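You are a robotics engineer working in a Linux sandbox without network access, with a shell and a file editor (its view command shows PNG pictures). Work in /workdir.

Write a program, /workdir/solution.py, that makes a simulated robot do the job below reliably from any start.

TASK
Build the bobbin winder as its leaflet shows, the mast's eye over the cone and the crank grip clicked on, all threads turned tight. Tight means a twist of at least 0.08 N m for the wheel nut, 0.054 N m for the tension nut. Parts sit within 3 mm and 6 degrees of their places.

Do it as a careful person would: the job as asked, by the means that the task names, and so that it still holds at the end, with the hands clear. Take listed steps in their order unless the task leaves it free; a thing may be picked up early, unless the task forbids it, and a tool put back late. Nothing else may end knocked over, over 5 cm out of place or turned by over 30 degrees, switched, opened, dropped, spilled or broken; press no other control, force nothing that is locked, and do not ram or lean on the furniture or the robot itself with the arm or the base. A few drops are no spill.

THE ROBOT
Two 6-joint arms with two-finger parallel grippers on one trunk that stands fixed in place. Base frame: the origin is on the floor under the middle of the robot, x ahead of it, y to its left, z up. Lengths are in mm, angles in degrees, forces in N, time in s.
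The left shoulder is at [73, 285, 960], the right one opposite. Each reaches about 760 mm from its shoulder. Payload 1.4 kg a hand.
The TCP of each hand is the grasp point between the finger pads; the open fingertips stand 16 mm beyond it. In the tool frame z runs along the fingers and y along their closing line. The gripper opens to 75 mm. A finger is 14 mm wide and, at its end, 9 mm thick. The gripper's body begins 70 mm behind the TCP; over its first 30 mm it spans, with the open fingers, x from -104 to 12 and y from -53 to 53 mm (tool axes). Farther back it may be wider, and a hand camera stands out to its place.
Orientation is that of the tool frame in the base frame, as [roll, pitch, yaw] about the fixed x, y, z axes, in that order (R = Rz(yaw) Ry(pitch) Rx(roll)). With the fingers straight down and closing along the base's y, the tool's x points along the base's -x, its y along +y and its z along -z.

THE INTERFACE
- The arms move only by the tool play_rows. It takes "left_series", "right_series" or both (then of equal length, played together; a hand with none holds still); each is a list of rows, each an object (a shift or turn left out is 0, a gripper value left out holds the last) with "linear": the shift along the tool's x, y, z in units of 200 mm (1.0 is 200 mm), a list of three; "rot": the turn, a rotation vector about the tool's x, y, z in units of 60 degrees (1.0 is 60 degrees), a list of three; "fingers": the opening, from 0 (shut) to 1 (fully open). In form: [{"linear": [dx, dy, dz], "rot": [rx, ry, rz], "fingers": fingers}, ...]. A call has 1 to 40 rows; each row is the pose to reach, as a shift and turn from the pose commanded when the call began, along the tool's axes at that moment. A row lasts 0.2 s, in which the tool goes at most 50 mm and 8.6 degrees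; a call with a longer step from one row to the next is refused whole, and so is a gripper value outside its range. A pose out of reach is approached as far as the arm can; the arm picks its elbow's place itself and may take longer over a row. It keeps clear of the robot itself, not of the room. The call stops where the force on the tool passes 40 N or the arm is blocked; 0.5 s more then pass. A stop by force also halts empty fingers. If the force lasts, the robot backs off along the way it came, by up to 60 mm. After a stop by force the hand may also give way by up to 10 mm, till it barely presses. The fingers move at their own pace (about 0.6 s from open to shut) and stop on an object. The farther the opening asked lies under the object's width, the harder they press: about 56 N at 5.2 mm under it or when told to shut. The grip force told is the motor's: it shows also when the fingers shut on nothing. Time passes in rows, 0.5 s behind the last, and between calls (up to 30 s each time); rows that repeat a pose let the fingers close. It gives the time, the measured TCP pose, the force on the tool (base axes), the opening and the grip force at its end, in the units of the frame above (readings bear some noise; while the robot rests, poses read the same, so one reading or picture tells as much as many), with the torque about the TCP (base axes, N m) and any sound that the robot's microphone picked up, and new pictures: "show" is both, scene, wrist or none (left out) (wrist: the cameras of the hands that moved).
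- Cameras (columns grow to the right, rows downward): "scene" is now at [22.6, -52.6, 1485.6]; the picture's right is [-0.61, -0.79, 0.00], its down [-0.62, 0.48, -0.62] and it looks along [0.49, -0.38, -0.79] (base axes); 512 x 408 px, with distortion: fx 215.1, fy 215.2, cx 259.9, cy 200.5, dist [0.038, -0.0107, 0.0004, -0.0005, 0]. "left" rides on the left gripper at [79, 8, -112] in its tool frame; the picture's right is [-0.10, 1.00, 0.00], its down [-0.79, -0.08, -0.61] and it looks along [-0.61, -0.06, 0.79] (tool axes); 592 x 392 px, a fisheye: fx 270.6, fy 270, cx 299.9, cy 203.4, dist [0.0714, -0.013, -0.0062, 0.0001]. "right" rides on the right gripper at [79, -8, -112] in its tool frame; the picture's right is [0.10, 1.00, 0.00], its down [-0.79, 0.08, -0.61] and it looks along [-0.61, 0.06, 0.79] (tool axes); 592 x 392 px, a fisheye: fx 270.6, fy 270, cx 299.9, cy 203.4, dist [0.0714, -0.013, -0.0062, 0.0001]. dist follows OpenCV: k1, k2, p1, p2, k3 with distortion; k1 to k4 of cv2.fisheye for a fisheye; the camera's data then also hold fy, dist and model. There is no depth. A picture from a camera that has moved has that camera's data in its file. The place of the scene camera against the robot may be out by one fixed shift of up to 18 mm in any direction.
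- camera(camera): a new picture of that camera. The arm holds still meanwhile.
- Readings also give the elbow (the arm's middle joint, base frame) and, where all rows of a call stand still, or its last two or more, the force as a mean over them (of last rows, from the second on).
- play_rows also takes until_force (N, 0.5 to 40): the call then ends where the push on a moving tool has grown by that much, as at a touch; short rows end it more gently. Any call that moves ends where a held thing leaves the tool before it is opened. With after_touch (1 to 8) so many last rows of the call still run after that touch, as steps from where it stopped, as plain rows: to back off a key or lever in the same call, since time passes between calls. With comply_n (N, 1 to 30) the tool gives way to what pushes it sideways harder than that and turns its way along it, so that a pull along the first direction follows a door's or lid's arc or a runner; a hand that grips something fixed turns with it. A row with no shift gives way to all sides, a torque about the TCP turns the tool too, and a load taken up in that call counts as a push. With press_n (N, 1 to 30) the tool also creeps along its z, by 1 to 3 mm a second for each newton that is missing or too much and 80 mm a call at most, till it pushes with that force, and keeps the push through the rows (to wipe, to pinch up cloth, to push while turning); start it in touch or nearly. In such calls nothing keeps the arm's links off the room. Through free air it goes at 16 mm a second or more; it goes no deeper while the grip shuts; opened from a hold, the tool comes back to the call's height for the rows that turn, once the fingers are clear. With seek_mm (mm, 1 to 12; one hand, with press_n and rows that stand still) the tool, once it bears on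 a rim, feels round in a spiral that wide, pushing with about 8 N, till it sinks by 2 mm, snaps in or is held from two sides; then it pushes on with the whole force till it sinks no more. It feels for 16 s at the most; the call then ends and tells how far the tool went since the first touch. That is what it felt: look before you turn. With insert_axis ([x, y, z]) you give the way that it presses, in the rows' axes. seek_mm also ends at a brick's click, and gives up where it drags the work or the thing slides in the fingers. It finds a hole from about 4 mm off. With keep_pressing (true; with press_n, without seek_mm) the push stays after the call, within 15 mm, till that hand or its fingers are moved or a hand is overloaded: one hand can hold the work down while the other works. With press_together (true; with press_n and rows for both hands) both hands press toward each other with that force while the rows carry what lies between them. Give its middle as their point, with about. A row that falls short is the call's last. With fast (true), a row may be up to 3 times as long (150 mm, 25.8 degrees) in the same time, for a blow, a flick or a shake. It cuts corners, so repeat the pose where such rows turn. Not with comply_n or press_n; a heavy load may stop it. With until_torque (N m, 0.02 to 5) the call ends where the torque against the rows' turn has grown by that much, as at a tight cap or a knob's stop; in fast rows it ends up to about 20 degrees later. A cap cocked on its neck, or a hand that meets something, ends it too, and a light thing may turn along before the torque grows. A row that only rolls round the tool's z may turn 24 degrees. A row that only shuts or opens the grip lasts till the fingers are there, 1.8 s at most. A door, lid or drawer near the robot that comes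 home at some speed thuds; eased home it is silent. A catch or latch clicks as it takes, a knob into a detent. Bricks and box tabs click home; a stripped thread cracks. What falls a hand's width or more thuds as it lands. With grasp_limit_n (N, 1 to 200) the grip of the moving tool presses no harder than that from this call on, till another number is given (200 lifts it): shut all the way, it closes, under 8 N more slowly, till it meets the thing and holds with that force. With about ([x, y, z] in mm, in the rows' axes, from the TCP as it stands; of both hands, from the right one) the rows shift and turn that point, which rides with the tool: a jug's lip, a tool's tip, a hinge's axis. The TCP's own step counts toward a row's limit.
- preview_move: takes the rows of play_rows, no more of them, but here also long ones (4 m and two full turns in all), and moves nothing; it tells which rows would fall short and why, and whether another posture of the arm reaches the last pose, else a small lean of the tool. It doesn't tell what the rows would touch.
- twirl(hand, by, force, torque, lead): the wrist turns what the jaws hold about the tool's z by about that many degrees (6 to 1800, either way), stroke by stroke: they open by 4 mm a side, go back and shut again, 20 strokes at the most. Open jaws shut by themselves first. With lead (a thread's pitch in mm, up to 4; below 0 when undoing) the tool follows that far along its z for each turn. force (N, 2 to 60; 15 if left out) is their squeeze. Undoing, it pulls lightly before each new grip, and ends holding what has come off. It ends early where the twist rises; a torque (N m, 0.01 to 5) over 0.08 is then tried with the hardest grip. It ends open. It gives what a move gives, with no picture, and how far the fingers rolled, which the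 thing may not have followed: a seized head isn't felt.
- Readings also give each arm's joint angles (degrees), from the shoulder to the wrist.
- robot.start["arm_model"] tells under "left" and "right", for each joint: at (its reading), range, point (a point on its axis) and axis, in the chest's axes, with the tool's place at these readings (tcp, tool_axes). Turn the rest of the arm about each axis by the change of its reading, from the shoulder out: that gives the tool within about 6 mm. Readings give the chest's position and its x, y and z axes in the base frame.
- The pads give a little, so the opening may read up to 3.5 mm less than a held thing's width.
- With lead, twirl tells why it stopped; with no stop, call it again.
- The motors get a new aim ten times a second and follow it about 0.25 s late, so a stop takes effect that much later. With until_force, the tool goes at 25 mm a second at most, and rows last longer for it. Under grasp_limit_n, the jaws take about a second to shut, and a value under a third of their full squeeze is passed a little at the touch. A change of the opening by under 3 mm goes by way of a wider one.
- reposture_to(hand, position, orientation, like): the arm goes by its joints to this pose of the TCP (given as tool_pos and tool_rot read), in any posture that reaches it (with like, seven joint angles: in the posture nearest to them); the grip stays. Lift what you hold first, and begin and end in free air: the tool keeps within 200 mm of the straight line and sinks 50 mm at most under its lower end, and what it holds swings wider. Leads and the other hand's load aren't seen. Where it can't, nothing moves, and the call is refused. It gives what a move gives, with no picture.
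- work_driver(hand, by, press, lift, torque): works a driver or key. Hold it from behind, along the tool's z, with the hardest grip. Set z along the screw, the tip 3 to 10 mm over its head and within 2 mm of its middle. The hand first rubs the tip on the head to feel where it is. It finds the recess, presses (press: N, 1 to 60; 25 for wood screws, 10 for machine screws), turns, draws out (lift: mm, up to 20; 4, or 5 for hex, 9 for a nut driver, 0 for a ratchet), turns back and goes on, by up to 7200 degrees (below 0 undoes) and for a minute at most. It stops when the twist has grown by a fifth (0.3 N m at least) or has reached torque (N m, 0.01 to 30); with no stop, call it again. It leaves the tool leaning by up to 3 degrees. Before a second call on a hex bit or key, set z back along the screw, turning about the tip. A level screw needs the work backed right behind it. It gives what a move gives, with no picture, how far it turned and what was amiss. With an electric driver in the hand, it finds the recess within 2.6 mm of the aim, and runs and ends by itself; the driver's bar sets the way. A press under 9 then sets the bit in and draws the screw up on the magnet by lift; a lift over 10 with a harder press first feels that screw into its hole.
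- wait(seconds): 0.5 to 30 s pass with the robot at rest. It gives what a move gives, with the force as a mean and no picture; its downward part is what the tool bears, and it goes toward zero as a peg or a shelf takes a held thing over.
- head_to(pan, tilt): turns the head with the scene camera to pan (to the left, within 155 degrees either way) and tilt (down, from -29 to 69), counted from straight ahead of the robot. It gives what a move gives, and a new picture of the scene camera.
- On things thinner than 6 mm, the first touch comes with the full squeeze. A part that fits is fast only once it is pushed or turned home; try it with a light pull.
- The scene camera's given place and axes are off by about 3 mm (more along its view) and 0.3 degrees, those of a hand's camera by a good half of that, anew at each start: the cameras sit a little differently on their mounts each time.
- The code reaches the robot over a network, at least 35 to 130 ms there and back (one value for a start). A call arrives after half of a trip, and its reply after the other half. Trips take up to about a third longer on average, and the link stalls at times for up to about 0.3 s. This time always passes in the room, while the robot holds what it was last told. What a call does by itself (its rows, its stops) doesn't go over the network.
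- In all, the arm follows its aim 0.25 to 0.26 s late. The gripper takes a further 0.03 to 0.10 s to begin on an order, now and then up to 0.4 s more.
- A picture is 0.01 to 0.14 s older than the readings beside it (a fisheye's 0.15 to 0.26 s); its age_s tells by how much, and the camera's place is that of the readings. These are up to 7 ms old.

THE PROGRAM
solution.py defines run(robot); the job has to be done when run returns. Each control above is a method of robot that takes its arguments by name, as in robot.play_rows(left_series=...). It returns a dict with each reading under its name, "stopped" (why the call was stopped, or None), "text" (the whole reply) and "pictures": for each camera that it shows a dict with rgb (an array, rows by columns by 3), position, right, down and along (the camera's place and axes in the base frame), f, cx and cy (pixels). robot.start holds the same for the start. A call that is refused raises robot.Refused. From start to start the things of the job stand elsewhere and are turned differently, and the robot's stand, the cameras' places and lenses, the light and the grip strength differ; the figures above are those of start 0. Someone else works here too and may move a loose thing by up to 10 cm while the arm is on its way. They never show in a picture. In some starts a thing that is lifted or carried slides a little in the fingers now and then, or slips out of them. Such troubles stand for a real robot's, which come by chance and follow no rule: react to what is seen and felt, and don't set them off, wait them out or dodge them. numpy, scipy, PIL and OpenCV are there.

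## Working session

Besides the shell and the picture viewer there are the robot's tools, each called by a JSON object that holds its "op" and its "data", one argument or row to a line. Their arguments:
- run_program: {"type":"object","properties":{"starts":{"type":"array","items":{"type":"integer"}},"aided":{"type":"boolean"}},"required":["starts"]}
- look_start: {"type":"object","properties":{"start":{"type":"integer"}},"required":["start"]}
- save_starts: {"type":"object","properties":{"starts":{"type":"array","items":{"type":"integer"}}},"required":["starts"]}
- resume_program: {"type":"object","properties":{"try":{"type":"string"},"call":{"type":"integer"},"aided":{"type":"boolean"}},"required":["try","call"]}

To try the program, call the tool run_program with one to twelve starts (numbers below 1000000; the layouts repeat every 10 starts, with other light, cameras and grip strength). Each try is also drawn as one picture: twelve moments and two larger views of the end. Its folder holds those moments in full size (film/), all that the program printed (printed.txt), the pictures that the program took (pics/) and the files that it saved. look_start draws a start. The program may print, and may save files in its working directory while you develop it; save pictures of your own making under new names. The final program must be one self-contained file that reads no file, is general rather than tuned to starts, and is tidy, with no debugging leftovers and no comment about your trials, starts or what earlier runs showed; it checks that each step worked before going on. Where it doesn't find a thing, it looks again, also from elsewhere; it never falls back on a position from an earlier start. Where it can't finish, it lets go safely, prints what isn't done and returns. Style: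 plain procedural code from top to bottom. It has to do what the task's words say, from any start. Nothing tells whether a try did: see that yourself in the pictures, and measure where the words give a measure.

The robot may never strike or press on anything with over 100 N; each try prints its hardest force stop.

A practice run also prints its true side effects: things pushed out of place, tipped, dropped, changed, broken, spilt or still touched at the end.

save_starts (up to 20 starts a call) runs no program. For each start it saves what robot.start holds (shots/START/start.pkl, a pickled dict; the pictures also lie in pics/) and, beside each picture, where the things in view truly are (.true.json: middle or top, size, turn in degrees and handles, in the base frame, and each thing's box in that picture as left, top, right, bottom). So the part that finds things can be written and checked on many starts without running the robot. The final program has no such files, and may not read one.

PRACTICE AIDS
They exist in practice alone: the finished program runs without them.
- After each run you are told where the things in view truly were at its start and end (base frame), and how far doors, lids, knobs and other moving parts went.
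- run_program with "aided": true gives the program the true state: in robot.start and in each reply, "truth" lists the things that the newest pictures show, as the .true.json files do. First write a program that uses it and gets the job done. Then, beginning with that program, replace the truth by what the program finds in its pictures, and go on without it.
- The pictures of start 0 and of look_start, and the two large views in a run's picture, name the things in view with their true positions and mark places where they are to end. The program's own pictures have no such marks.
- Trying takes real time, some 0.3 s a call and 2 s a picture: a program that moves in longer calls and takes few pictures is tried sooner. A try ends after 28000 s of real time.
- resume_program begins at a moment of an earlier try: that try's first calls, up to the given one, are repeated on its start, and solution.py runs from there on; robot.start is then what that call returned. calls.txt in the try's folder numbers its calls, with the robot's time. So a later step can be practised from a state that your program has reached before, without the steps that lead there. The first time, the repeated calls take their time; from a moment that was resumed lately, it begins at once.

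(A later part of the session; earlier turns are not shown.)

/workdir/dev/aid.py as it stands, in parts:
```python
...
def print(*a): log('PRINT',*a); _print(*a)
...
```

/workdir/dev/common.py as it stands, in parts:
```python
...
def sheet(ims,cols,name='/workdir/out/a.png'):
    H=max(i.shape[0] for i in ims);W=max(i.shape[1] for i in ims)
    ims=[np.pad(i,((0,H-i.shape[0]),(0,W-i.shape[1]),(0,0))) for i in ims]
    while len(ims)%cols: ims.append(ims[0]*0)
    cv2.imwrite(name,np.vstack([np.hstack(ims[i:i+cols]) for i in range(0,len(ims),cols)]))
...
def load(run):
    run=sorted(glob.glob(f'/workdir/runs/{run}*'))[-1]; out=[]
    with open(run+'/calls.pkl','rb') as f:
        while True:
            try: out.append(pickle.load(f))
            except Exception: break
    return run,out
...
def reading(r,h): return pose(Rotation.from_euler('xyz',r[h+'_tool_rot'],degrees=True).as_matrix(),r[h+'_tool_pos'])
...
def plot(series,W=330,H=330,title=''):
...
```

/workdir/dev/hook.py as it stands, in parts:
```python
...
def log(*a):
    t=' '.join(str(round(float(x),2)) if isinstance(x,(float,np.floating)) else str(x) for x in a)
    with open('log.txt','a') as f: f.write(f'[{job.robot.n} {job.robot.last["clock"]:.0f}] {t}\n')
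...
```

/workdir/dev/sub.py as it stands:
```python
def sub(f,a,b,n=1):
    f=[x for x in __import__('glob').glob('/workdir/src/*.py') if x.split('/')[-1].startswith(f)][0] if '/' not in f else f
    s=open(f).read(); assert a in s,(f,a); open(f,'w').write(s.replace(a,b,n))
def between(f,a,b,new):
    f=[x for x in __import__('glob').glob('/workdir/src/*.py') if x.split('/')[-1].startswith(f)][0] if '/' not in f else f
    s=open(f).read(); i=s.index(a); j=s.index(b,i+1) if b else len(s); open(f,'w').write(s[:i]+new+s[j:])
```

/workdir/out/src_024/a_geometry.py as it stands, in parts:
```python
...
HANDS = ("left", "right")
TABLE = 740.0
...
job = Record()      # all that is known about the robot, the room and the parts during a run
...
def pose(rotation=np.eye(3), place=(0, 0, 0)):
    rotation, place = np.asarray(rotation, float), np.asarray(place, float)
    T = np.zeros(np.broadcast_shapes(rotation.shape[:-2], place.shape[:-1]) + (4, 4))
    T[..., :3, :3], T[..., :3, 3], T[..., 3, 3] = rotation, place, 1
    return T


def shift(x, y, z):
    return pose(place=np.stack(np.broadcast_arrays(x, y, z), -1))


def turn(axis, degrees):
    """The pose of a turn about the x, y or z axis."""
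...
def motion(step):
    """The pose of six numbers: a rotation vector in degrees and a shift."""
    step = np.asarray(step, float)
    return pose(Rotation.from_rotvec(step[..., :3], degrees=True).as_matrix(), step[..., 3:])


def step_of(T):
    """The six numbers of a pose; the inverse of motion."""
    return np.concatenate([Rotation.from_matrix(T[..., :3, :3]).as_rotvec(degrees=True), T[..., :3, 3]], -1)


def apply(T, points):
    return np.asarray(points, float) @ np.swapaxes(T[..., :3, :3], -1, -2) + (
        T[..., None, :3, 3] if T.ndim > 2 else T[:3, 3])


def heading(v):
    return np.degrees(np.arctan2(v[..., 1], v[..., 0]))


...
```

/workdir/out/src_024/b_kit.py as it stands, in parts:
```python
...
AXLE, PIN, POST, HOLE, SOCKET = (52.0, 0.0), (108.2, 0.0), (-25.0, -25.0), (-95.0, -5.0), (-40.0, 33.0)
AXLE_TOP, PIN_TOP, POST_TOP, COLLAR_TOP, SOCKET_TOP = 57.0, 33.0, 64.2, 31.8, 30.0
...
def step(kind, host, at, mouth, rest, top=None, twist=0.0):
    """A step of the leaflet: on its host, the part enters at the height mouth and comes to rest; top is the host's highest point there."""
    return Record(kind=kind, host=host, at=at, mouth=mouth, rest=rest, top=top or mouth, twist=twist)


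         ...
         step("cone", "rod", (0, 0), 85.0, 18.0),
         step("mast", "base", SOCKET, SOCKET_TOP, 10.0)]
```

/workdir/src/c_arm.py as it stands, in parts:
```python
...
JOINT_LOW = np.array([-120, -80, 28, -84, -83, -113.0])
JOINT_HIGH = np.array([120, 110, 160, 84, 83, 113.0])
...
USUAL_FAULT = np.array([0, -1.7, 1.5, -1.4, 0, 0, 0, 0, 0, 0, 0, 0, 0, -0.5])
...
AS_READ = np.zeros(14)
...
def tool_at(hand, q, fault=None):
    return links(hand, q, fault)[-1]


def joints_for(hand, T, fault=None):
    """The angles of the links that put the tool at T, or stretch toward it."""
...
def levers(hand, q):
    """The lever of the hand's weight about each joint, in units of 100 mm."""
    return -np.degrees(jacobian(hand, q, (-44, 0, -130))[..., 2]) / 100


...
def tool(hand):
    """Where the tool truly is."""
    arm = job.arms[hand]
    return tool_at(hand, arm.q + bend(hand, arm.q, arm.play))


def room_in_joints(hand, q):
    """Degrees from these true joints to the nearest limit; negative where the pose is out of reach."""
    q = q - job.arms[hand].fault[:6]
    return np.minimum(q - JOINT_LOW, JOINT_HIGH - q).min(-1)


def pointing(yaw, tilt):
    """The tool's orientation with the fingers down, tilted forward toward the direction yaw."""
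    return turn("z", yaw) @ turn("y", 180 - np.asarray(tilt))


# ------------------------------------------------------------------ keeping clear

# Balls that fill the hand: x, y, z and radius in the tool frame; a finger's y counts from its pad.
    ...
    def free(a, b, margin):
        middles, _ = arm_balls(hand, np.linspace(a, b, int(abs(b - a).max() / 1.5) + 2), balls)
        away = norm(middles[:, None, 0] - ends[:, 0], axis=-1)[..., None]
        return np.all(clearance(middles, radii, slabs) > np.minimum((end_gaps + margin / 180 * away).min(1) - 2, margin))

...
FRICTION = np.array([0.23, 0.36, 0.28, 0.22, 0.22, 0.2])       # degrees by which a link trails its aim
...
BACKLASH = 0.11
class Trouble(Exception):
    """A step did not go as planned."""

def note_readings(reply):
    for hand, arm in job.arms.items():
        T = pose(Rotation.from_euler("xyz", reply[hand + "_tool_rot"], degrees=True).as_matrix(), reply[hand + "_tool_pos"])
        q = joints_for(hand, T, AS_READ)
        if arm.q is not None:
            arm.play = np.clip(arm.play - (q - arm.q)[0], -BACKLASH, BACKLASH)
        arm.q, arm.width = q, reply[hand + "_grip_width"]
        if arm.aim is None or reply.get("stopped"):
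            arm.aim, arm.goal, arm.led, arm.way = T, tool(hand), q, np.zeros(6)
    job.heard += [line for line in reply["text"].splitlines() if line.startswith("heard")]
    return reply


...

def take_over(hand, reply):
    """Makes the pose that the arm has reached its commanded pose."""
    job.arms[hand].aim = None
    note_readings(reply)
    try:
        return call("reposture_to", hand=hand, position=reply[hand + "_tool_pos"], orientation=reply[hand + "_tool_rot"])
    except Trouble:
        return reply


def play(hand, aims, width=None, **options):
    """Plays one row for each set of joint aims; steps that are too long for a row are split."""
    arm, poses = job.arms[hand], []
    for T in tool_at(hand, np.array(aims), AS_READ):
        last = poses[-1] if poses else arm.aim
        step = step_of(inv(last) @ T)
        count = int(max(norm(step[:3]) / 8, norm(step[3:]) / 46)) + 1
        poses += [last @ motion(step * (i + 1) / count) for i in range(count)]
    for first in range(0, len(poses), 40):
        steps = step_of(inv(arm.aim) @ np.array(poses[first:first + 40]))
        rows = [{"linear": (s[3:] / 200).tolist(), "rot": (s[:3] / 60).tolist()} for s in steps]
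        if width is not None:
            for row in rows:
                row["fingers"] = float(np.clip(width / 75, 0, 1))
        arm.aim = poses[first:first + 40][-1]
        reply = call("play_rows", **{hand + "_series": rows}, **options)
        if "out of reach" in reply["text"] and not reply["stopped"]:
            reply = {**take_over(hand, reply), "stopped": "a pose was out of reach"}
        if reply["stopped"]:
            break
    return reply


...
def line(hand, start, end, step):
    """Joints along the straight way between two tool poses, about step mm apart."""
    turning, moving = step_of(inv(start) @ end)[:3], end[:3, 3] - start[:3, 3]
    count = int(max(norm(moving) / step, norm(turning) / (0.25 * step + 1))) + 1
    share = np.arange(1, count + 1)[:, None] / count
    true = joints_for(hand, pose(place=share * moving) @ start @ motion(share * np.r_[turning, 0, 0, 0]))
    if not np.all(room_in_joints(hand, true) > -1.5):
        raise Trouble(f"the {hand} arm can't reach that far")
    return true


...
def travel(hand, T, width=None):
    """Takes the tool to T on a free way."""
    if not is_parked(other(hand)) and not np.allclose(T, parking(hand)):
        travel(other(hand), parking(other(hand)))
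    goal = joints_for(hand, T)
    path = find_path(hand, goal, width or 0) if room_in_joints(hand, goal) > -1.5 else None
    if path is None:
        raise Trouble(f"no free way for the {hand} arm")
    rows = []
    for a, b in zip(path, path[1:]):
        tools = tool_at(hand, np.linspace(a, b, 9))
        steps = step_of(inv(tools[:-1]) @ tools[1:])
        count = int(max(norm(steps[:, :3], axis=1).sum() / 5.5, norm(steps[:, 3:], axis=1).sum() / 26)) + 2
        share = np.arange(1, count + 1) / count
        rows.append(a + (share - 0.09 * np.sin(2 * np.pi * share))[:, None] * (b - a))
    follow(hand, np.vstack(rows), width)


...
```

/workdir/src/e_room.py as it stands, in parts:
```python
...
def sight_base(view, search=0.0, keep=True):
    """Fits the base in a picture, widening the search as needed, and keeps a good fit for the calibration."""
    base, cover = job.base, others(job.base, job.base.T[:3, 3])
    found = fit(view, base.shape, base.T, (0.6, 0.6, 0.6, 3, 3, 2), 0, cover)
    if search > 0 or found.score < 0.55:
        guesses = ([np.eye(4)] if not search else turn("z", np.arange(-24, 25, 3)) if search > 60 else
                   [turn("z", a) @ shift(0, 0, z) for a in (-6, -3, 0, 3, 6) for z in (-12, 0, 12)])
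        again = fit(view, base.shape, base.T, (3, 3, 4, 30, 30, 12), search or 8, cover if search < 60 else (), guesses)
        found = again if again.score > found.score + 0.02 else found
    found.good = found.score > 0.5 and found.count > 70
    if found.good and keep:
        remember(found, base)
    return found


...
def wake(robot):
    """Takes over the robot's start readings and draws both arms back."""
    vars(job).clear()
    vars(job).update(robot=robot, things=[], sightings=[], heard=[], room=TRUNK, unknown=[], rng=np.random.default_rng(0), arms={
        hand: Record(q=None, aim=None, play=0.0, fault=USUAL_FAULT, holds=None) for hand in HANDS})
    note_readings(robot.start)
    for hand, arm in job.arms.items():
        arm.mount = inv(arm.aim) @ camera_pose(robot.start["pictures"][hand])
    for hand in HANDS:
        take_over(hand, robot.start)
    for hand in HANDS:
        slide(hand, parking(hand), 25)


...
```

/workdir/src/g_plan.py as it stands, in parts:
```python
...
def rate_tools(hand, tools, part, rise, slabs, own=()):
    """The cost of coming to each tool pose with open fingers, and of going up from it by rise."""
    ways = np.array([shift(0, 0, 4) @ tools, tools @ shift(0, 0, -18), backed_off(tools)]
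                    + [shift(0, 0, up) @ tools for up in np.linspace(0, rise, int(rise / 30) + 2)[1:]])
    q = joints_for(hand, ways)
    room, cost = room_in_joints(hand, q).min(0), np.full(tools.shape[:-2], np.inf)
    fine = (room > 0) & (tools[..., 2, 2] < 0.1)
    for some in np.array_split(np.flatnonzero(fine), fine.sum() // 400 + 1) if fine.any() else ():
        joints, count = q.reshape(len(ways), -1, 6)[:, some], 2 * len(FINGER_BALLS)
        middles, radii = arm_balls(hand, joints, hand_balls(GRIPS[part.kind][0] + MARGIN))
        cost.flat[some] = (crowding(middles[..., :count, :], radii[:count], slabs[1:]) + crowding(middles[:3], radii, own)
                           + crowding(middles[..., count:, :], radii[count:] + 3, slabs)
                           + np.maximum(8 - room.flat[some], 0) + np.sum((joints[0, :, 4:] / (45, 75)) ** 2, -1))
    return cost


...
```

View /workdir/out/a.png

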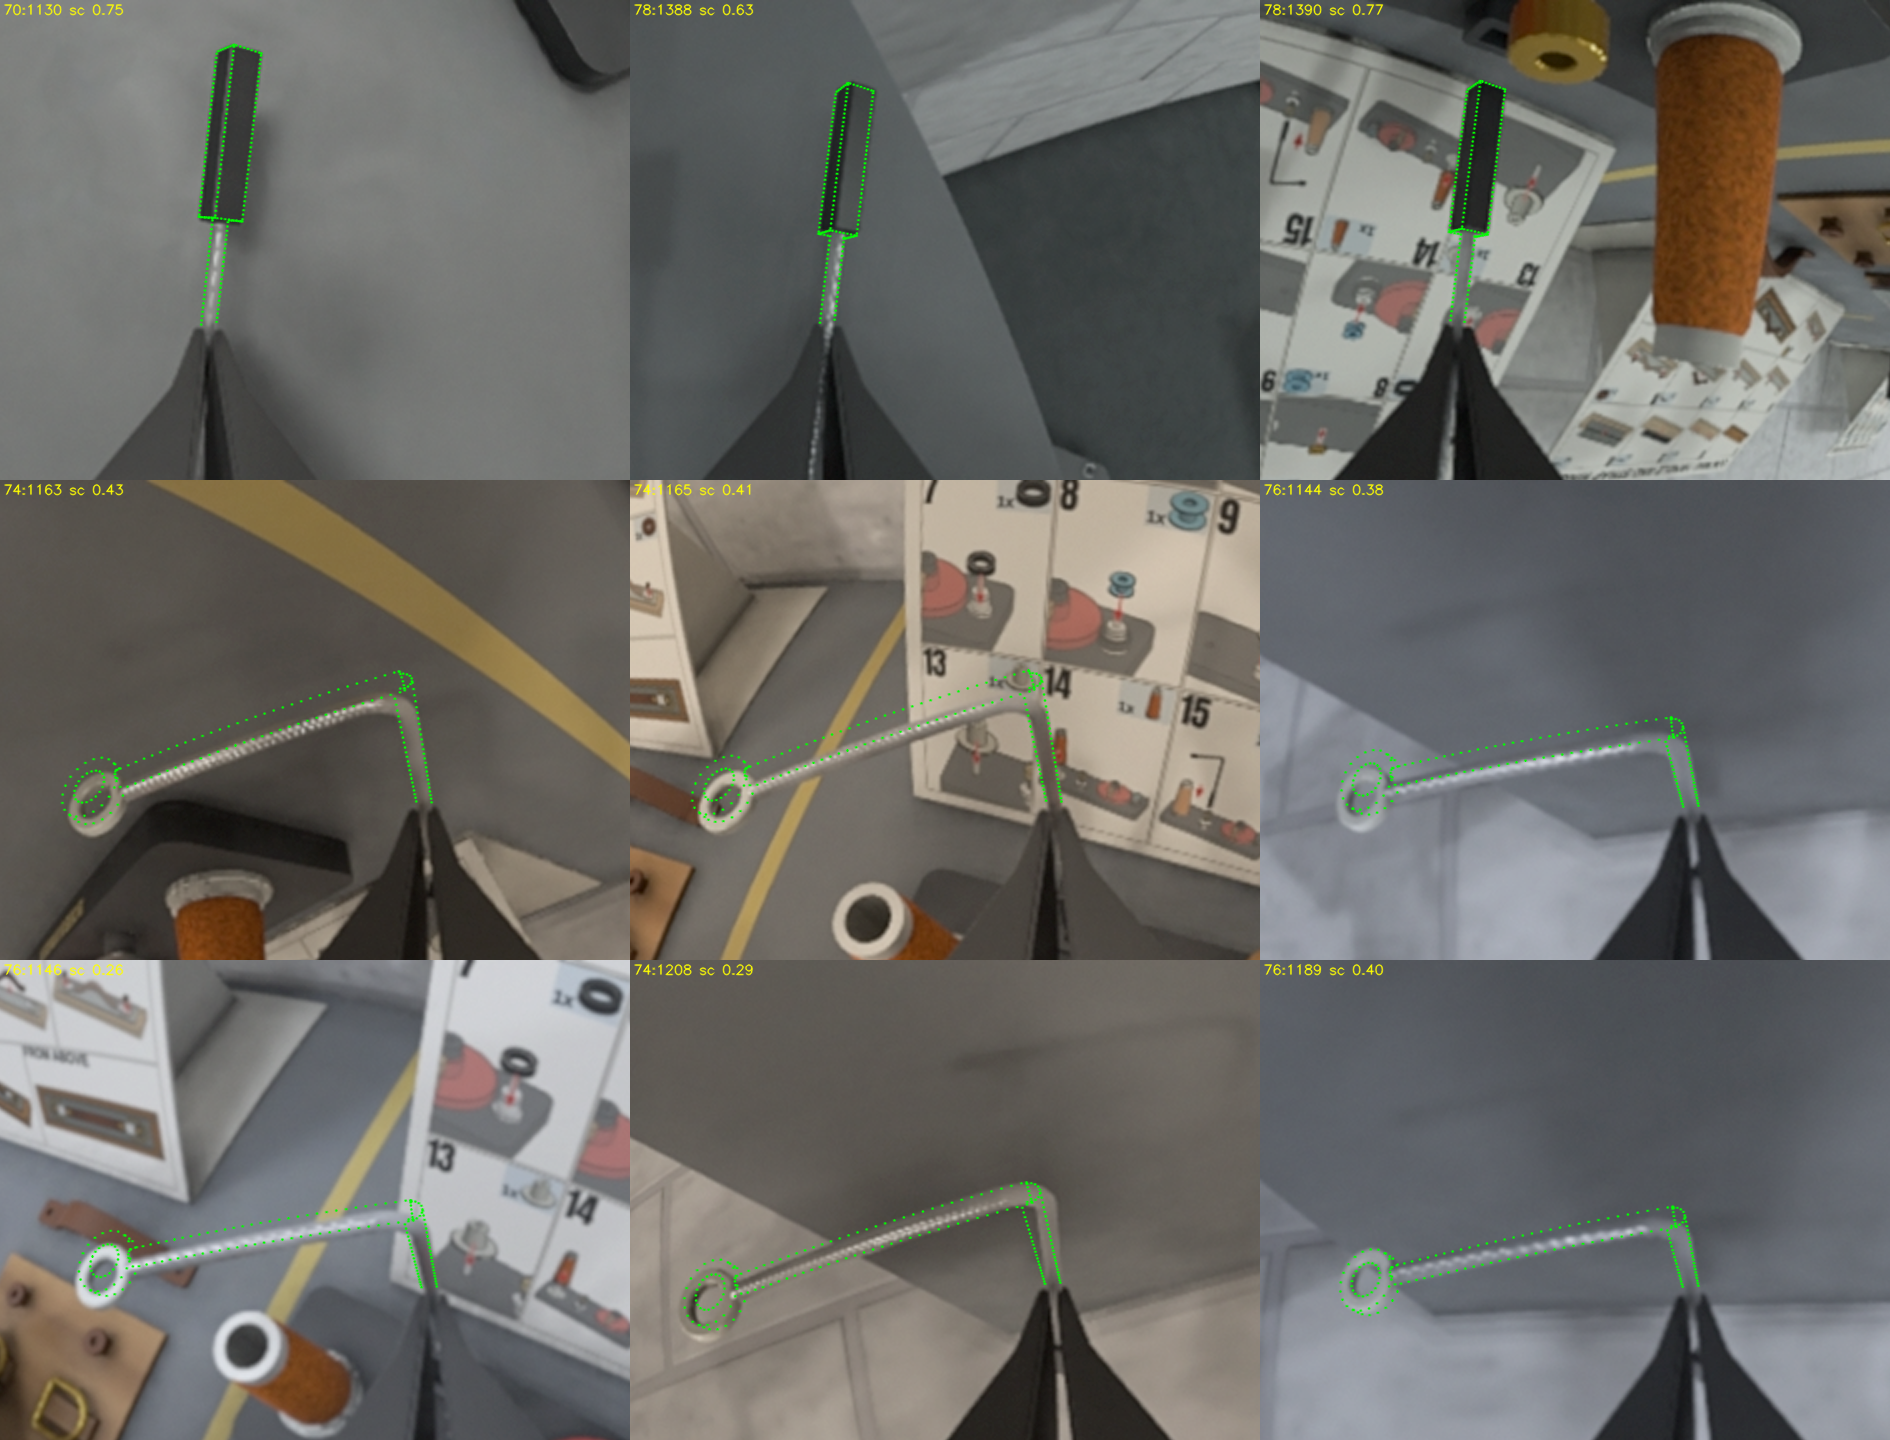

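```bash
cd /workdir; python - <<'E'
exec(open('/workdir/dev/common.py').read())
run,L=load('025_start78'); B=None
for e in L:
    if e[0]!='call': continue
    for t in e[4].get('truth',[]):
        if t['name']=='winder base': B=shift(*t['centre'][:2],TABLE)@turn('z',t['yaw'])
    if 1414<=e[1]<=1446 and 'clock' in e[4]:
        r=e[4]; hs=[h for h in HANDS if h+'_series' in e[3] or e[3].get('hand')==h]
        for h in hs: print(e[1],e[2],h,len(e[3].get(h+'_series',[])),apply(inv(B),r[h+'_tool_pos']).round(0),np.round(r[h+'_wrist_force']),np.round(r[h+'_joint angles']),r['stopped'] or '')
print(B[:3,3],heading(B[:3,0]))
E
ls runs/025_start78/film
```

```text
1414 play_rows right 2 [-32.  20. 132.] [-2. -2.  0.] [ 32.  46.   0.  81.   3.  52. -29.] 
1416 play_rows right 10 [ -2. -63. 141.] [ 0. -1. -0.] [ 33.  41.   0.  73.  37.  80. -16.] 
1418 play_rows right 20 [ -43. -460.  266.] [ 0. -0.  0.] [ -1. -23.   0. 116.  77.  89.  -1.] 
1419 play_rows left 15 [-80.  19. 242.] [-1. -0. -0.] [25. 34.  0. 60. 68. 90. -1.] 
1421 play_rows left 15 [-82.  58. 236.] [-0.  1. -0.] [ 15.  38.   0.  56.  77.  62. -68.] 
1423 play_rows left 23 [-69.   4. 243.] [-2. -0. -1.] [ 28.  41.   0.  46.  80. 105.  45.] 
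1425 play_rows left 11 [-86.  28. 180.] [ 1. -1.  1.] [24. 43.  0. 58. 70. 90. -1.] 
1427 play_rows left 15 [-386.   37.  269.] [ 1. -0.  0.] [ -0. -22.   0. 115.  77.  90.  -2.] 
1428 play_rows right 21 [159. -64. 196.] [-1. -0. -0.] [ 18.  53.   0.  44.  45.  75. -18.] 
1430 play_rows right 11 [ 29.  57. 105.] [ 2. -4.  2.] [37. 70.  0. 33. 36. 92. -1.] 
1431 reposture_to right 0 [ 33.  55. 104.] [ 1. -1.  1.] [37. 70.  0. 33. 36. 92. -1.] 
1432 play_rows right 2 [ 35.  54. 106.] [-1. -1. -0.] [36. 70.  0. 32. 37. 93. -1.] 
1433 play_rows right 2 [ 35.  54. 106.] [-1. -2. -0.] [36. 70.  0. 32. 37. 93. -1.] 
1434 play_rows right 6 [ 26.  31. 145.] [ 1. -0.  1.] [37. 57.  0. 49. 33. 93. -1.] 
1435 play_rows right 6 [ -1. -62. 139.] [ 1. -1.  0.] [ 34.  42.   0.  71.  38.  80. -16.] 
1437 play_rows right 6 [ 14.  26. 117.] [-3. -6.  3.] [37. 58.  0. 52. 31. 90. -1.] 
1438 reposture_to right 0 [ 16.  23. 119.] [ 1. -1.  3.] [36. 58.  0. 52. 32. 90. -2.] 
1439 play_rows right 2 [ 17.  21. 118.] [-1. -2.  1.] [36. 58.  0. 52. 32. 90. -2.] 
1440 play_rows right 2 [ 17.  21. 118.] [-1. -1.  1.] [36. 58.  0. 52. 32. 90. -2.] 
1441 play_rows right 6 [ 11.  -3. 160.] [0. 2. 0.] [36. 48.  0. 60. 34. 90. -2.] 
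1442 play_rows right 6 [  0. -64. 140.] [0. 1. 1.] [ 33.  42.   0.  72.  38.  80. -16.] 
1444 play_rows right 7 [ 14.  27. 120.] [-2. -4.  1.] [37. 58.  0. 51. 32. 90. -1.] 
1445 reposture_to right 0 [ 17.  24. 120.] [-1. -3.  1.] [37. 58.  0. 51. 32. 90. -1.] 
1446 play_rows right 2 [ 18.  22. 120.] [ 0. -0. -0.] [36. 58.  0. 51. 33. 91. -2.] 
[523.  51. 740.] -35.0
00_0s.png
01_51s.png
02_171s.png
03_267s.png
04_510s.png
05_783s.png
06_1082s.png
07_1344s.png
08_1840s.png
09_2266s.png
10_2940s.png
11_3236s.png
```

```bash
cd /workdir; python - <<'E'
import re,glob,numpy as np
np.set_printoptions(precision=2,suppress=True,linewidth=200)
same=[];nxt=[];allr={}
for f in sorted(glob.glob('/workdir/runs/025*/log.txt')):
    prev=None;w=0
    for l in open(f):
        if 'STEP' in l: kind=l.split('STEP ')[1].rsplit(' ',1)[0]; prev=None
        if 'withdraw' in l: w=1
        if '  rub ' in l:
            v=[np.array(x.split(),float) for x in re.findall(r'\[([-\d. e]+)\]',l)[1:]]
            if v[1][2]<-3.4 or kind in('seat','cone'): prev=None; continue
            r=v[1][:2]-v[0]; allr.setdefault((f.split('/')[-2][-2:],kind),[]).append(r)
            if prev is not None: (nxt if w else same).append(np.r_[prev,r])
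            prev=r;w=0
for n,a in (('same',same),('next',nxt)):
    a=np.array(a); print(n,len(a),'rms',np.sqrt((a[:,2:]**2).sum(1).mean()),'slope',(a[:,:2]*a[:,2:]).sum()/(a[:,:2]**2).sum(),'rest',np.sqrt(((a[:,2:]-.8*a[:,:2])**2).sum(1).mean()))
for k,v in allr.items(): print(k,len(v),np.mean(v,0),np.std(v,0))
E
```

```text
same 27 rms 3.2803003475856247 slope 0.8453404636747595 rest 1.4404783156222025
next 11 rms 3.039138633949369 slope 0.4228975719569063 rest 2.9702035436833434
('70', 'wheel nut') 1 [ 0.8 -0.1] [0. 0.]
('70', 'spindle') 2 [-2.    0.35] [0.1  0.15]
('70', 'tyre') 4 [-3.62  1.3 ] [0.36 0.55]
('70', 'disc') 1 [-0.8 -0.6] [0. 0.]
('70', 'tension nut') 1 [-0.8  0.6] [0. 0.]
('72', 'wheel nut') 1 [-0.6 -0.6] [0. 0.]
('72', 'tyre') 5 [1.24 0.2 ] [0.19 0.94]
('72', 'disc') 1 [ 0.3 -2.1] [0. 0.]
('72', 'spring') 2 [-0.65  0.  ] [0.15 0.3 ]
('72', 'tension nut') 1 [-0.2  0.1] [0. 0.]
('74', 'wheel nut') 1 [ 1.4 -0.4] [0. 0.]
('74', 'spindle') 8 [-0.98  2.98] [0.76 1.18]
('74', 'tyre') 12 [-2.24  0.97] [0.93 2.17]
('74', 'disc') 1 [-2.4 -0.8] [0. 0.]
('74', 'tension nut') 1 [ 0.6 -1.3] [0. 0.]
('74', 'rod') 1 [ 1.3 -1.7] [0. 0.]
('76', 'wheel nut') 1 [0.3 1. ] [0. 0.]
('76', 'tyre') 2 [-2.25  0.65] [0.05 1.35]
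('76', 'disc') 4 [-0.03 -1.73] [0.48 0.72]
('76', 'spring') 1 [ 0.4 -2.9] [0. 0.]
('76', 'tension nut') 1 [-0.4 -1.7] [0. 0.]
('78', 'wheel nut') 1 [ 0.1 -0.5] [0. 0.]
('78', 'spindle') 4 [-0.32  4.5 ] [1.08 0.8 ]
('78', 'tyre') 12 [-2.4   1.34] [0.9  2.44]
('78', 'tension nut') 1 [ 0.3 -1. ] [0. 0.]
('78', 'mast') 2 [-3.25  0.5 ] [0.35 0.3 ]
```

```bash
cd /workdir; cat > dev/fric.py <<'E'
exec(open('/workdir/dev/common.py').read())
import re
D=[]
for r in sorted(glob.glob('/workdir/runs/025*'))+sorted(glob.glob('/workdir/runs/024*')):
    run,L=load(os.path.basename(r)); free=set()
    for l in open(run+'/log.txt'):
        if ' near ' in l or ' see ' in l: free.add(int(l.split()[0][1:])-1)
    aim={}
    for e in L:
        if e[0]!='call' or 'clock' not in e[4]: continue
        _,n,name,k,rep=e
        if name=='reposture_to': aim[k['hand']]=pose(Rotation.from_euler('xyz',k['orientation'],degrees=True).as_matrix(),k['position'])
        for h in HANDS:
            if h+'_series' in k and h in aim:
                Ts=np.array([aim[h]]+[aim[h]@motion(np.r_[np.array(row.get('rot',[0,0,0]))*60,np.array(row.get('linear',[0,0,0]))*200]) for row in k[h+'_series']]); aim[h]=Ts[-1]
                if n in free and not rep['stopped']:
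                    A=joints_for(h,Ts,AS_READ); q=joints_for(h,reading(rep,h),AS_READ); run_=np.zeros(6)
                    for j in range(6):
                        d=np.diff(A[:,j]); s=0
                        for x in d[::-1]:
                            if abs(x)<.004: continue
                            if s and np.sign(x)!=np.sign(s): break
                            s+=x
                        run_[j]=s
                    D.append((run[-2:],h,n,q,A[-1]-q,run_,len(Ts),levers(h,q)))
        if rep['stopped']: aim={h:reading(rep,h) for h in HANDS}
pickle.dump(D,open('out/fric.pkl','wb')); print(len(D))
E
python dev/fric.py; python - <<'E'
import pickle,numpy as np
np.set_printoptions(precision=2,suppress=True,linewidth=200)
D=pickle.load(open('/workdir/out/fric.pkl','rb'))
for key in dict.fromkeys(d[:2] for d in D):
    S=[d for d in D if d[:2]==key]
    if len(S)<25: continue
    lag=np.array([d[4] for d in S]); run=np.array([d[5] for d in S]); txt=''
    for j in range(6):
        m=abs(run[:,j])>0.7; s=np.sign(run[m,j]); X=np.c_[s,np.ones(m.sum())]; c=np.linalg.lstsq(X,lag[m,j],rcond=None)[0]
        txt+=f' | F{c[0]:.2f} d{c[1]:+.2f} r{np.std(lag[m,j]-X@c):.2f}'
    print(key[0],key[1][0],len(S),txt)
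E
```

```text
Traceback (most recent call last):
  File "/workdir/dev/fric.py", line 25, in <module>
    D.append((run[-2:],h,n,q,A[-1]-q,run_,len(Ts),levers(h,q)))
                                                  ~~~~~~^^^^^
  File "/workdir/src/c_arm.py", line 70, in levers
    return -np.degrees(jacobian(hand, q, (-44, 0, -130))[..., 2]) / 100
                       ~~~~~~~~^^^^^^^^^^^^^^^^^^^^^^^^^
  File "/workdir/src/c_arm.py", line 62, in jacobian
    frames = links(hand, q)
  File "/workdir/src/c_arm.py", line 33, in links
    frames = [root(hand, fault) @ turn("z", q[0])]
              ~~~~^^^^^^^^^^^^^
  File "/workdir/src/c_arm.py", line 26, in root
    fault = job.arms[hand].fault if fault is None else fault
            ^^^^^^^^
AttributeError: 'types.SimpleNamespace' object has no attribute 'arms'
Traceback (most recent call last):
  File "<stdin>", line 3, in <module>
FileNotFoundError: [Errno 2] No such file or directory: '/workdir/out/fric.pkl'
```

```bash
cd /workdir; sed -i 's/^D=\[\]/D=[]; job.arms={h:Record(fault=USUAL_FAULT) for h in HANDS}/' dev/fric.py; python dev/fric.py; cat > dev/fric2.py <<'E'
import pickle,numpy as np
np.set_printoptions(precision=2,suppress=True,linewidth=200)
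D=pickle.load(open('/workdir/out/fric.pkl','rb'))
for key in dict.fromkeys(d[:2] for d in D):
    S=[d for d in D if d[:2]==key]
    if len(S)<25: continue
    lag=np.array([d[4] for d in S]); run=np.array([d[5] for d in S]); txt=''
    for j in range(6):
        m=abs(run[:,j])>0.7; s=np.sign(run[m,j]); X=np.c_[s,np.ones(m.sum())]; c=np.linalg.lstsq(X,lag[m,j],rcond=None)[0]
        txt+=f' | F{c[0]:.2f} d{c[1]:+.2f} r{np.std(lag[m,j]-X@c):.2f}'
    print(key[0],key[1][0],len(S),txt)
E
python dev/fric2.py
```

```text
832
70 r 157  | F0.15 d+0.04 r0.13 | F0.40 d-0.13 r0.39 | F0.28 d+0.11 r0.75 | F0.25 d-0.10 r0.49 | F0.16 d-0.07 r0.25 | F0.23 d-0.34 r0.22
72 l 114  | F0.15 d-0.07 r0.11 | F0.34 d-0.33 r0.48 | F0.38 d+0.47 r0.88 | F0.24 d-0.19 r0.42 | F0.24 d-0.23 r0.39 | F0.25 d-0.30 r0.20
74 l 143  | F0.21 d-0.00 r0.16 | F0.36 d-0.17 r0.37 | F0.35 d+0.01 r0.65 | F0.26 d-0.08 r0.45 | F0.26 d-0.21 r0.27 | F0.24 d-0.28 r0.23
76 l 113  | F0.16 d+0.07 r0.21 | F0.31 d-0.02 r0.41 | F0.21 d-0.05 r0.76 | F0.15 d+0.05 r0.45 | F0.22 d-0.02 r0.20 | F0.21 d-0.47 r0.36
76 r 28  | F0.16 d+0.11 r0.14 | F0.32 d+0.22 r0.39 | F0.20 d-0.03 r0.69 | F0.45 d+0.36 r0.46 | F0.21 d+0.01 r0.19 | F0.27 d+0.03 r0.18
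78 l 104  | F0.23 d+0.12 r0.30 | F0.50 d-0.02 r0.46 | F0.27 d-0.07 r0.75 | F0.29 d-0.02 r0.52 | F0.28 d-0.47 r0.46 | F0.18 d-0.41 r0.48
78 r 69  | F0.15 d-0.04 r0.09 | F0.41 d-0.06 r0.31 | F0.34 d+0.02 r0.59 | F0.32 d-0.16 r0.43 | F0.25 d+0.07 r0.14 | F0.21 d+0.04 r0.16
60 r 28  | F0.14 d-0.03 r0.10 | F0.43 d-0.13 r0.28 | F0.18 d-0.05 r0.49 | F0.20 d-0.06 r0.36 | F0.26 d+0.02 r0.13 | F0.15 d+0.00 r0.14
67 r 31  | F0.15 d+0.03 r0.11 | F0.38 d-0.02 r0.20 | F0.14 d-0.09 r0.35 | F0.14 d+0.01 r0.31 | F0.24 d-0.06 r0.13 | F0.17 d-0.01 r0.14
```

```bash
cd /workdir; cat > dev/fric3.py <<'E'
exec(open('/workdir/dev/common.py').read())
D=pickle.load(open('/workdir/out/fric.pkl','rb')); job.arms={h:Record(fault=USUAL_FAULT) for h in HANDS}
ims=[]
for key in [('70','right'),('74','left'),('78','left'),('72','left')]:
    S=[d for d in D if d[:2]==key and abs(d[5]).min()>.3]
    n=np.array([d[2] for d in S]); q=np.array([d[3] for d in S]); res=np.array([d[4]-FRICTION*np.sign(d[5])*np.clip(abs(d[5])/.5,0,1) for d in S])
    E=np.array([step_of(inv(tool_at(key[1],a,AS_READ))@tool_at(key[1],a+r,AS_READ)) for a,r in zip(q,res)])
    W=np.array([(tool_at(key[1],a+r,AS_READ)-tool_at(key[1],a,AS_READ))[:3,3] for a,r in zip(q,res)])
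    ims+=[plot([(n,E[:,j]) for j in range(3)],620,250,f'{key} turn (tool)'),plot([(n,E[:,3+j]) for j in range(3)],620,250,'shift (tool)'),plot([(n,W[:,j]) for j in range(3)],620,250,'shift (world)')]
sheet(ims,3)
E
python dev/fric3.py
```

```text
(no output)
```

View /workdir/out/a.png

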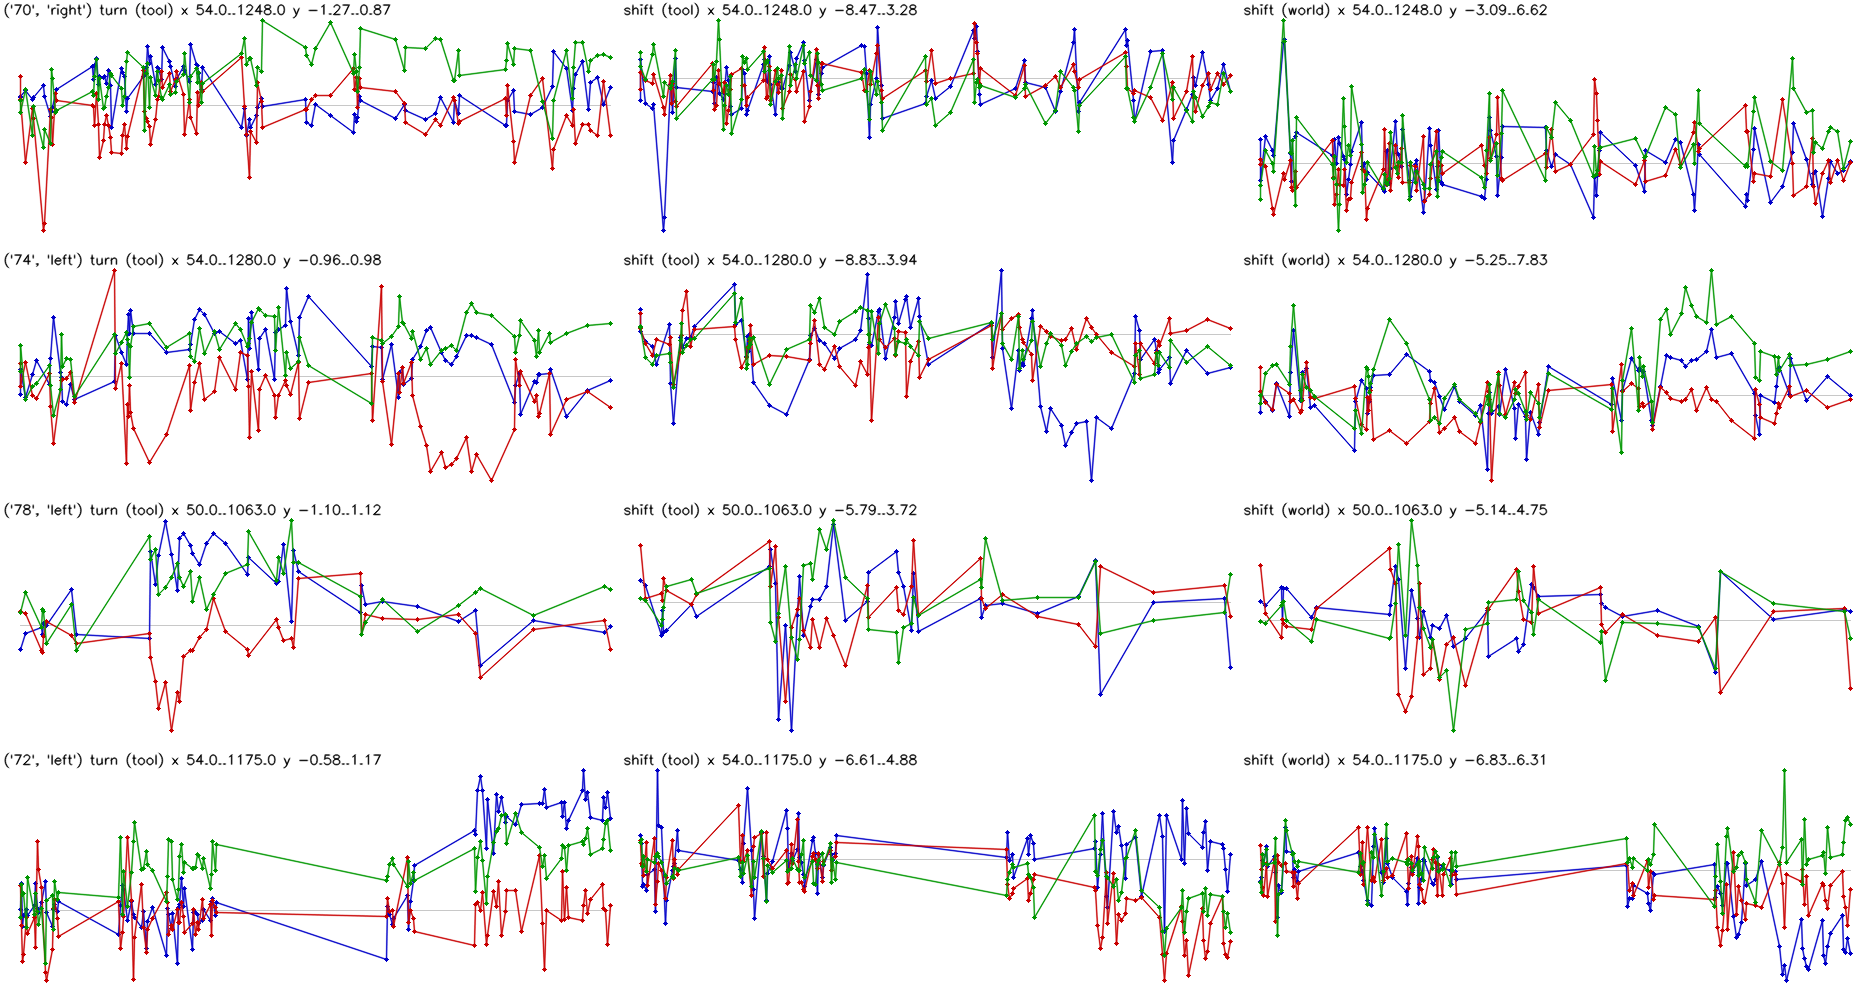

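```bash
cd /workdir; grep -H "FIND AGAIN\|seated False" runs/025*/log.txt | cut -c6-110; python - <<'E'
import pickle,numpy as np,glob,re
np.set_printoptions(precision=2,suppress=True,linewidth=200)
D=pickle.load(open('/workdir/out/fric.pkl','rb'))
stop={}
for f in glob.glob('/workdir/runs/02[45]*/log.txt'):
    stop[f.split('/')[-2][-2:]]=min([int(l.split()[0][1:]) for l in open(f) if 'STOP' in l] or [9999])
for name,S in (('before',[d for d in D if d[2]<stop[d[0]]]),('after',[d for d in D if d[2]>stop[d[0]]])):
    lag=np.array([d[4] for d in S]); run=np.array([d[5] for d in S]); txt=''
    for j in range(6):
        m=abs(run[:,j])>0.7; s=np.sign(run[m,j]); X=np.c_[s,np.ones(m.sum())]; c=np.linalg.lstsq(X,lag[m,j],rcond=None)[0]
        txt+=f' | F{c[0]:.2f} d{c[1]:+.2f} r{np.std(lag[m,j]-X@c):.2f}'
    print(name,len(S),txt)
E
```

```text
025_start70/log.txt:[1147 2750]  FIND AGAIN mast
025_start70/log.txt:[1151 2760]  seated False seen [291.5  31.1  -4.1] true [51.9 -8.4 50.9  2. ]
025_start74/log.txt:[153 318]  FIND AGAIN wheel nut
025_start74/log.txt:[1121 2446]  seated False seen [1.1 0.  2.4] true [ 1.1 -2.3  0.5  0. ]
025_start78/log.txt:[1424 3137]  FIND AGAIN mast
before 197  | F0.16 d-0.02 r0.11 | F0.39 d-0.05 r0.29 | F0.18 d-0.05 r0.49 | F0.23 d-0.00 r0.34 | F0.22 d+0.03 r0.17 | F0.18 d+0.00 r0.16
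after 635  | F0.15 d+0.02 r0.19 | F0.39 d-0.13 r0.44 | F0.35 d+0.09 r0.79 | F0.24 d-0.08 r0.50 | F0.22 d-0.18 r0.34 | F0.19 d-0.36 r0.31
```

```bash
cd /workdir; python - <<'E'
exec(open('/workdir/dev/common.py').read())
for s in (70,74,76,78):
    run,L=load(f'025_start{s}'); B=None; out=[]; fin={}
    for e in L:
        if e[0]=='call' and e[4].get('truth'):
            for t in e[4]['truth']:
                if t['name']=='winder base': B=shift(*t['centre'][:2],TABLE)@turn('z',t['yaw'])
            for t in e[4]['truth']:
                if B is not None: fin[t['name']]=(apply(inv(B),t['centre']).round(1),t['tilt'])
                if t['name']=='winding cone' and B is not None:
                    c=apply(inv(B),t['centre'])-[*HOLE,t['size'][2]/2]
                    if norm(c[:2])<12 and c[2]<40:
                        o=(*c.round(1).tolist(),t['tilt'])
                        if not out or out[-1]!=o: out.append(o)
    print(s,out); print('   ',{k:v for k,v in fin.items() if k in('cone rod','cone seat')})
print([t for e in L[-60:] if e[0]=='call' for t in e[4].get('truth',[]) if t['name']=='winding cone'][:1])
E
cat dev/mock.py | head -60
```

```text
70 [(-0.5, 1.2, 35.5, 0), (-0.5, 1.2, 26.5, 0), (-0.6, 0.3, 24.5, 0), (0.1, -1.9, 24.5, 1), (0.1, -1.9, 24.5, 0)]
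    {'cone rod': (array([-95.7,  -5.7,  48. ]), 0), 'cone seat': (array([-95.7,  -5.7,  34. ]), 0)}
74 [(1.9, -1.3, 36.5, 1), (1.9, -1.3, 26.5, 1), (1.9, -1.3, 24.5, 1), (1.9, -1.3, 24.5, 0), (1.9, -1.3, 24.5, 1), (0.5, -1.4, 24.5, 1), (0.5, -2.8, 24.5, 1), (0.5, -2.8, 24.5, 0), (0.5, -1.4, 24.5, 0)]
    {'cone rod': (array([-95.3,  -5.7,  49. ]), 0), 'cone seat': (array([-95.3,  -5.7,  34. ]), 0)}
76 [(2.4, 0.4, 36.5, 0), (0.9, 1.7, 26.5, 0), (0.2, 1.0, 24.5, 0), (1.0, 0.3, 24.5, 0)]
    {'cone rod': (array([-95.3,  -6.2,  48. ]), 0), 'cone seat': (array([-94.6,  -5.4,  34. ]), 0)}
78 [(-0.9, 2.5, 39.5, 1), (-0.9, 2.5, 30.5, 1), (-0.9, 2.5, 24.5, 1), (-0.9, 2.5, 24.5, 0), (-0.1, 3.1, 24.5, 0), (-0.7, 3.9, 24.5, 0), (-0.1, 3.1, 24.5, 0)]
    {'cone rod': (array([-95.4,  -3.3,  48. ]), 0), 'cone seat': (array([-95.4,  -3.3,  34. ]), 0)}
[{'name': 'winding cone', 'centre': [444.0, 104.0, 812.0], 'size': [40.0, 38.0, 95.0], 'yaw': -66.0, 'tilt': 0, 'foot_top_z': [764.0, 859.0]}]
"""shape test of the handling code with a robot that follows exactly and fits that always agree"""
exec(open('/workdir/dev/common.py').read())
run_,L=load(sys.argv[1]); v0=get_view(run_,L,[e[1] for e in L if e[0]=='view' and e[2]['hand']][3])
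ck=sorted(glob.glob(run_+'/ckpt*'),key=lambda f:int(f.split('_')[-1][:-4]))[0]
st,truth=pickle.load(open(ck,'rb')); vars(job).update(st); job.rng=np.random.default_rng(0); job.things=[t for t in job.things]
for t in job.things: t.shape=SHAPES[t.kind]; t.done=False; t.wrong_yaws=[]
class R:
    Refused=KeyError; n=0; tq=0; w={'left':75,'right':75}; pics=0; A={}
    def play_rows(s,**k):
        s.n+=1; r={'text':'','stopped':None}
        for h,a in job.arms.items():
            f=k.get(h+'_series',[{}])[-1].get('fingers')
            if f is not None:
                near=a.holds or min((t for t in job.things if t.kind in GRIPS and t.T is not None),key=lambda t:norm(part_balls(placed(t.shape,t.T))[:,:3]-apply(tool(h),(0,0,PAD)),axis=1).min()+(20*t.done))
                s.w[h]=75*f if f else GRIPS[near.kind][0]
            A=a.aim if h+'_series' not in k or 'linear' not in k[h+'_series'][0] else tool_at(h,joints_for(h,a.aim,AS_READ)-DROOP-FRICTION*a.way,AS_READ); A=s.A.setdefault(h,A) if h+'_series' not in k or 'linear' not in k[h+'_series'][0] else A; s.A[h]=A
            r[h+'_tool_rot']=Rotation.from_matrix(A[:3,:3]).as_euler('xyz',degrees=True); r[h+'_tool_pos']=A[:3,3]; r[h+'_grip_width']=s.w[h]
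            if a.holds and a.holds.kind=='crank grip': r['text']='heard: snap'
        if 'until_torque' in k: s.tq+=1; r['stopped']='twist' if s.tq%6>3 else None
        return r
job.robot=R()
def look(hand):
    job.robot.pics+=1; return view_of(dict(rgb=v0.rgb,position=(0,0,0),right=(1,0,0),down=(0,1,0),along=(0,0,1),**v0.lens),hand)
def fit(view,shape,T,spread,search=0.,cover=(),guesses=None): return Record(T=T,info=np.eye(6),score=.9,count=200,view=view)
def likeness(t,k): return np.ones(t.shape[:-1])
def turn_to_crank(*a): return True
def inspect_mast(m,h): return True
def calibrate(): pass
_c=catches
def catches(w,m): _c(w,m); return True
_tb=turned_by
def turned_by(w): return _tb(w)*(0.2 if sys._getframe(1).f_code.co_name=='tighten' else 1)
_me=measure
def measure(w,t=False):
    f=_me(w,t); return f-[0,0,20] if sys._getframe(1).f_code.co_name=='tighten' else f
_p=pick
def pick(hand,part,G,lift=True): print('  pick',part.kind,hand,end=''); _p(hand,part,G,lift)
_y=loaded
def loaded(hand,tools,point,forces): return joints_for(hand,pose(place=forces*2*UP*(sys._getframe(2).f_code.co_name not in('pick','lay_down','catches')))@tools)
for step in STEPS:
    t=time.time(); do_step(step); print(' |',step.kind,job.robot.n,job.robot.pics,f'{time.time()-t:.0f}s')
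recover(); [park(h) for h in HANDS]
```

```bash
cd /workdir; cp -r src out/src_025; python - <<'E'
exec(open('dev/sub.py').read())
sub('b','step("mast", "base", SOCKET, SOCKET_TOP, 10.0)','step("mast", "base", SOCKET, SOCKET_TOP, 6.0)')
# ---- arm
between('c','def room_in_joints','def pointing','''def room_in_joints(hand, q):
    """Degrees from these true joints to the nearest limit; negative where the pose is out of reach. A stretched elbow gains little."""
    q = q - job.arms[hand].fault[:6]
    return np.minimum((q - JOINT_LOW) * (1, 1, 0.4, 1, 1, 1), JOINT_HIGH - q).min(-1)


def within_reach(q):
    """The nearest joints inside their limits; the shoulder and the wrist make up for an elbow that can't stretch so far."""
    stretch = np.maximum(JOINT_LOW[2] + 0.5 - q[..., 2:3], 0)
    return np.clip(q + stretch * (0, -0.5, 1, -0.5, 0, 0), JOINT_LOW + 0.3, JOINT_HIGH - 0.3)


''')
between('c','def note_readings','def play(','''def reading(reply, hand):
    return pose(Rotation.from_euler("xyz", reply[hand + "_tool_rot"], degrees=True).as_matrix(), reply[hand + "_tool_pos"])


def note_aim(hand, T):
    """Notes that the robot's commanded pose has become T."""
    arm = job.arms[hand]
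    arm.aim, arm.goal, arm.led, arm.way = T, tool(hand), arm.q, np.zeros(6)


def note_readings(reply):
    for hand, arm in job.arms.items():
        q = joints_for(hand, reading(reply, hand), AS_READ)
        if arm.q is not None:
            arm.play = np.clip(arm.play - (q - arm.q)[0], -BACKLASH, BACKLASH)
        arm.q, arm.width = q, reply[hand + "_grip_width"]
        if arm.aim is None or reply.get("stopped"):
            note_aim(hand, reading(reply, hand))
    job.heard += [line for line in reply["text"].splitlines() if line.startswith("heard")]
    job.reply = reply
    return reply


def call(control, **arguments):
    try:
        return note_readings(getattr(job.robot, control)(**arguments))
    except job.robot.Refused as refusal:
        raise Trouble(f"{control} was refused: {refusal}") from refusal


def take_over(hand):
    """Commands the pose that the arm has reached. Rows count from the commanded pose, and a stop leaves that only roughly known."""
    reply = job.reply
    try:
        call("reposture_to", hand=hand, position=reply[hand + "_tool_pos"], orientation=reply[hand + "_tool_rot"],
             like=reply[hand + "_joint angles"])
    except Trouble:
        return
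    note_aim(hand, reading(reply, hand))


''')
sub('c','for T in tool_at(hand, np.array(aims), AS_READ):','for T in tool_at(hand, within_reach(np.array(aims)), AS_READ):')
sub('c','''            reply = {**take_over(hand, reply), "stopped": "a pose was out of reach"}
''','''            note_aim(hand, reading(reply, hand))
            take_over(hand)
            reply = {**reply, "stopped": "a pose was out of reach"}
''')
sub('c','''        take_over(hand, reply)
        raise Trouble(f"something''','''        take_over(hand)
        raise Trouble(f"something''')
sub('c','if not np.all(room_in_joints(hand, true) > -1.5):','if not np.all(room_in_joints(hand, true) > -2.5):')
sub('c','''    goal = joints_for(hand, T)
    path =''','''    take_over(hand)
    goal = joints_for(hand, T)
    path =''')
sub('e','take_over(hand, robot.start)','take_over(hand)')
sub('e','if search > 0 or found.score < 0.55:','if search > 0 or found.score < 0.55 and found.count > 70:')
# ---- plan
sub('g','+ np.maximum(8 - room.flat[some], 0) + np.sum','+ np.maximum(8 - room.flat[some], 0) ** 2 / 3 + np.sum')
E
grep -n "take_over" src/*.py dev/hook.py dev/aid.py; python - <<'E'
import pickle
f=open('/workdir/runs/025_start78/calls.pkl','rb')
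for i in range(12):
    e=pickle.load(f)
    if e[0]=='call': print(e[1],e[2],e[4].get('clock'),e[4].get('left_joint angles'),e[4].get('stopped'), list(e[4])[:30] if e[1]==0 else '')
E
```

```text
src/c_arm.py:269:def take_over(hand):
src/c_arm.py:298:            take_over(hand)
src/c_arm.py:328:        take_over(hand)
src/c_arm.py:396:    take_over(hand)
src/e_room.py:218:        take_over(hand)
dev/hook.py:51:        if abs(was[h]-job.arms[h].q).max()>0.3: log('resume differs',h,job.arms[h].q-was[h]); take_over(h,r)
0 start 0.0 [25.0, 5.4, 0.0, 93.1, 81.6, 90.2, 24.8] None ['stopped', 'text', 'clock', 'left_tool_pos', 'left_tool_rot', 'left_wrist_force', 'left_moment', 'left_grip_width', 'left_finger_force', 'left_joint angles', 'left_elbow', 'right_tool_pos', 'right_tool_rot', 'right_wrist_force', 'right_moment', 'right_grip_width', 'right_finger_force', 'right_joint angles', 'right_elbow', 'chest position', 'chest axes', 'head pan, tilt', 'truth', 'pictures', 'arm_model']
1 reposture_to 0.8 [25.0, 5.4, 0.0, 93.1, 81.6, 90.2, 24.8] None 
2 reposture_to 1.5 [25.0, 5.4, 0.0, 93.1, 81.6, 90.2, 24.8] None 
3 play_rows 3.5 [-0.2, -21.4, 0.0, 113.9, 77.2, 89.9, -0.2] None 
4 play_rows 5.6 [-0.2, -21.4, 0.0, 113.9, 77.2, 89.9, -0.2] None 
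5 head_to 6.7 [-0.2, -21.4, 0.0, 114.0, 77.2, 89.9, -0.2] None 
6 play_rows 11.5 [26.8, 23.4, 0.0, 80.0, 58.1, 89.2, -0.7] None 
7 camera None None None 
```

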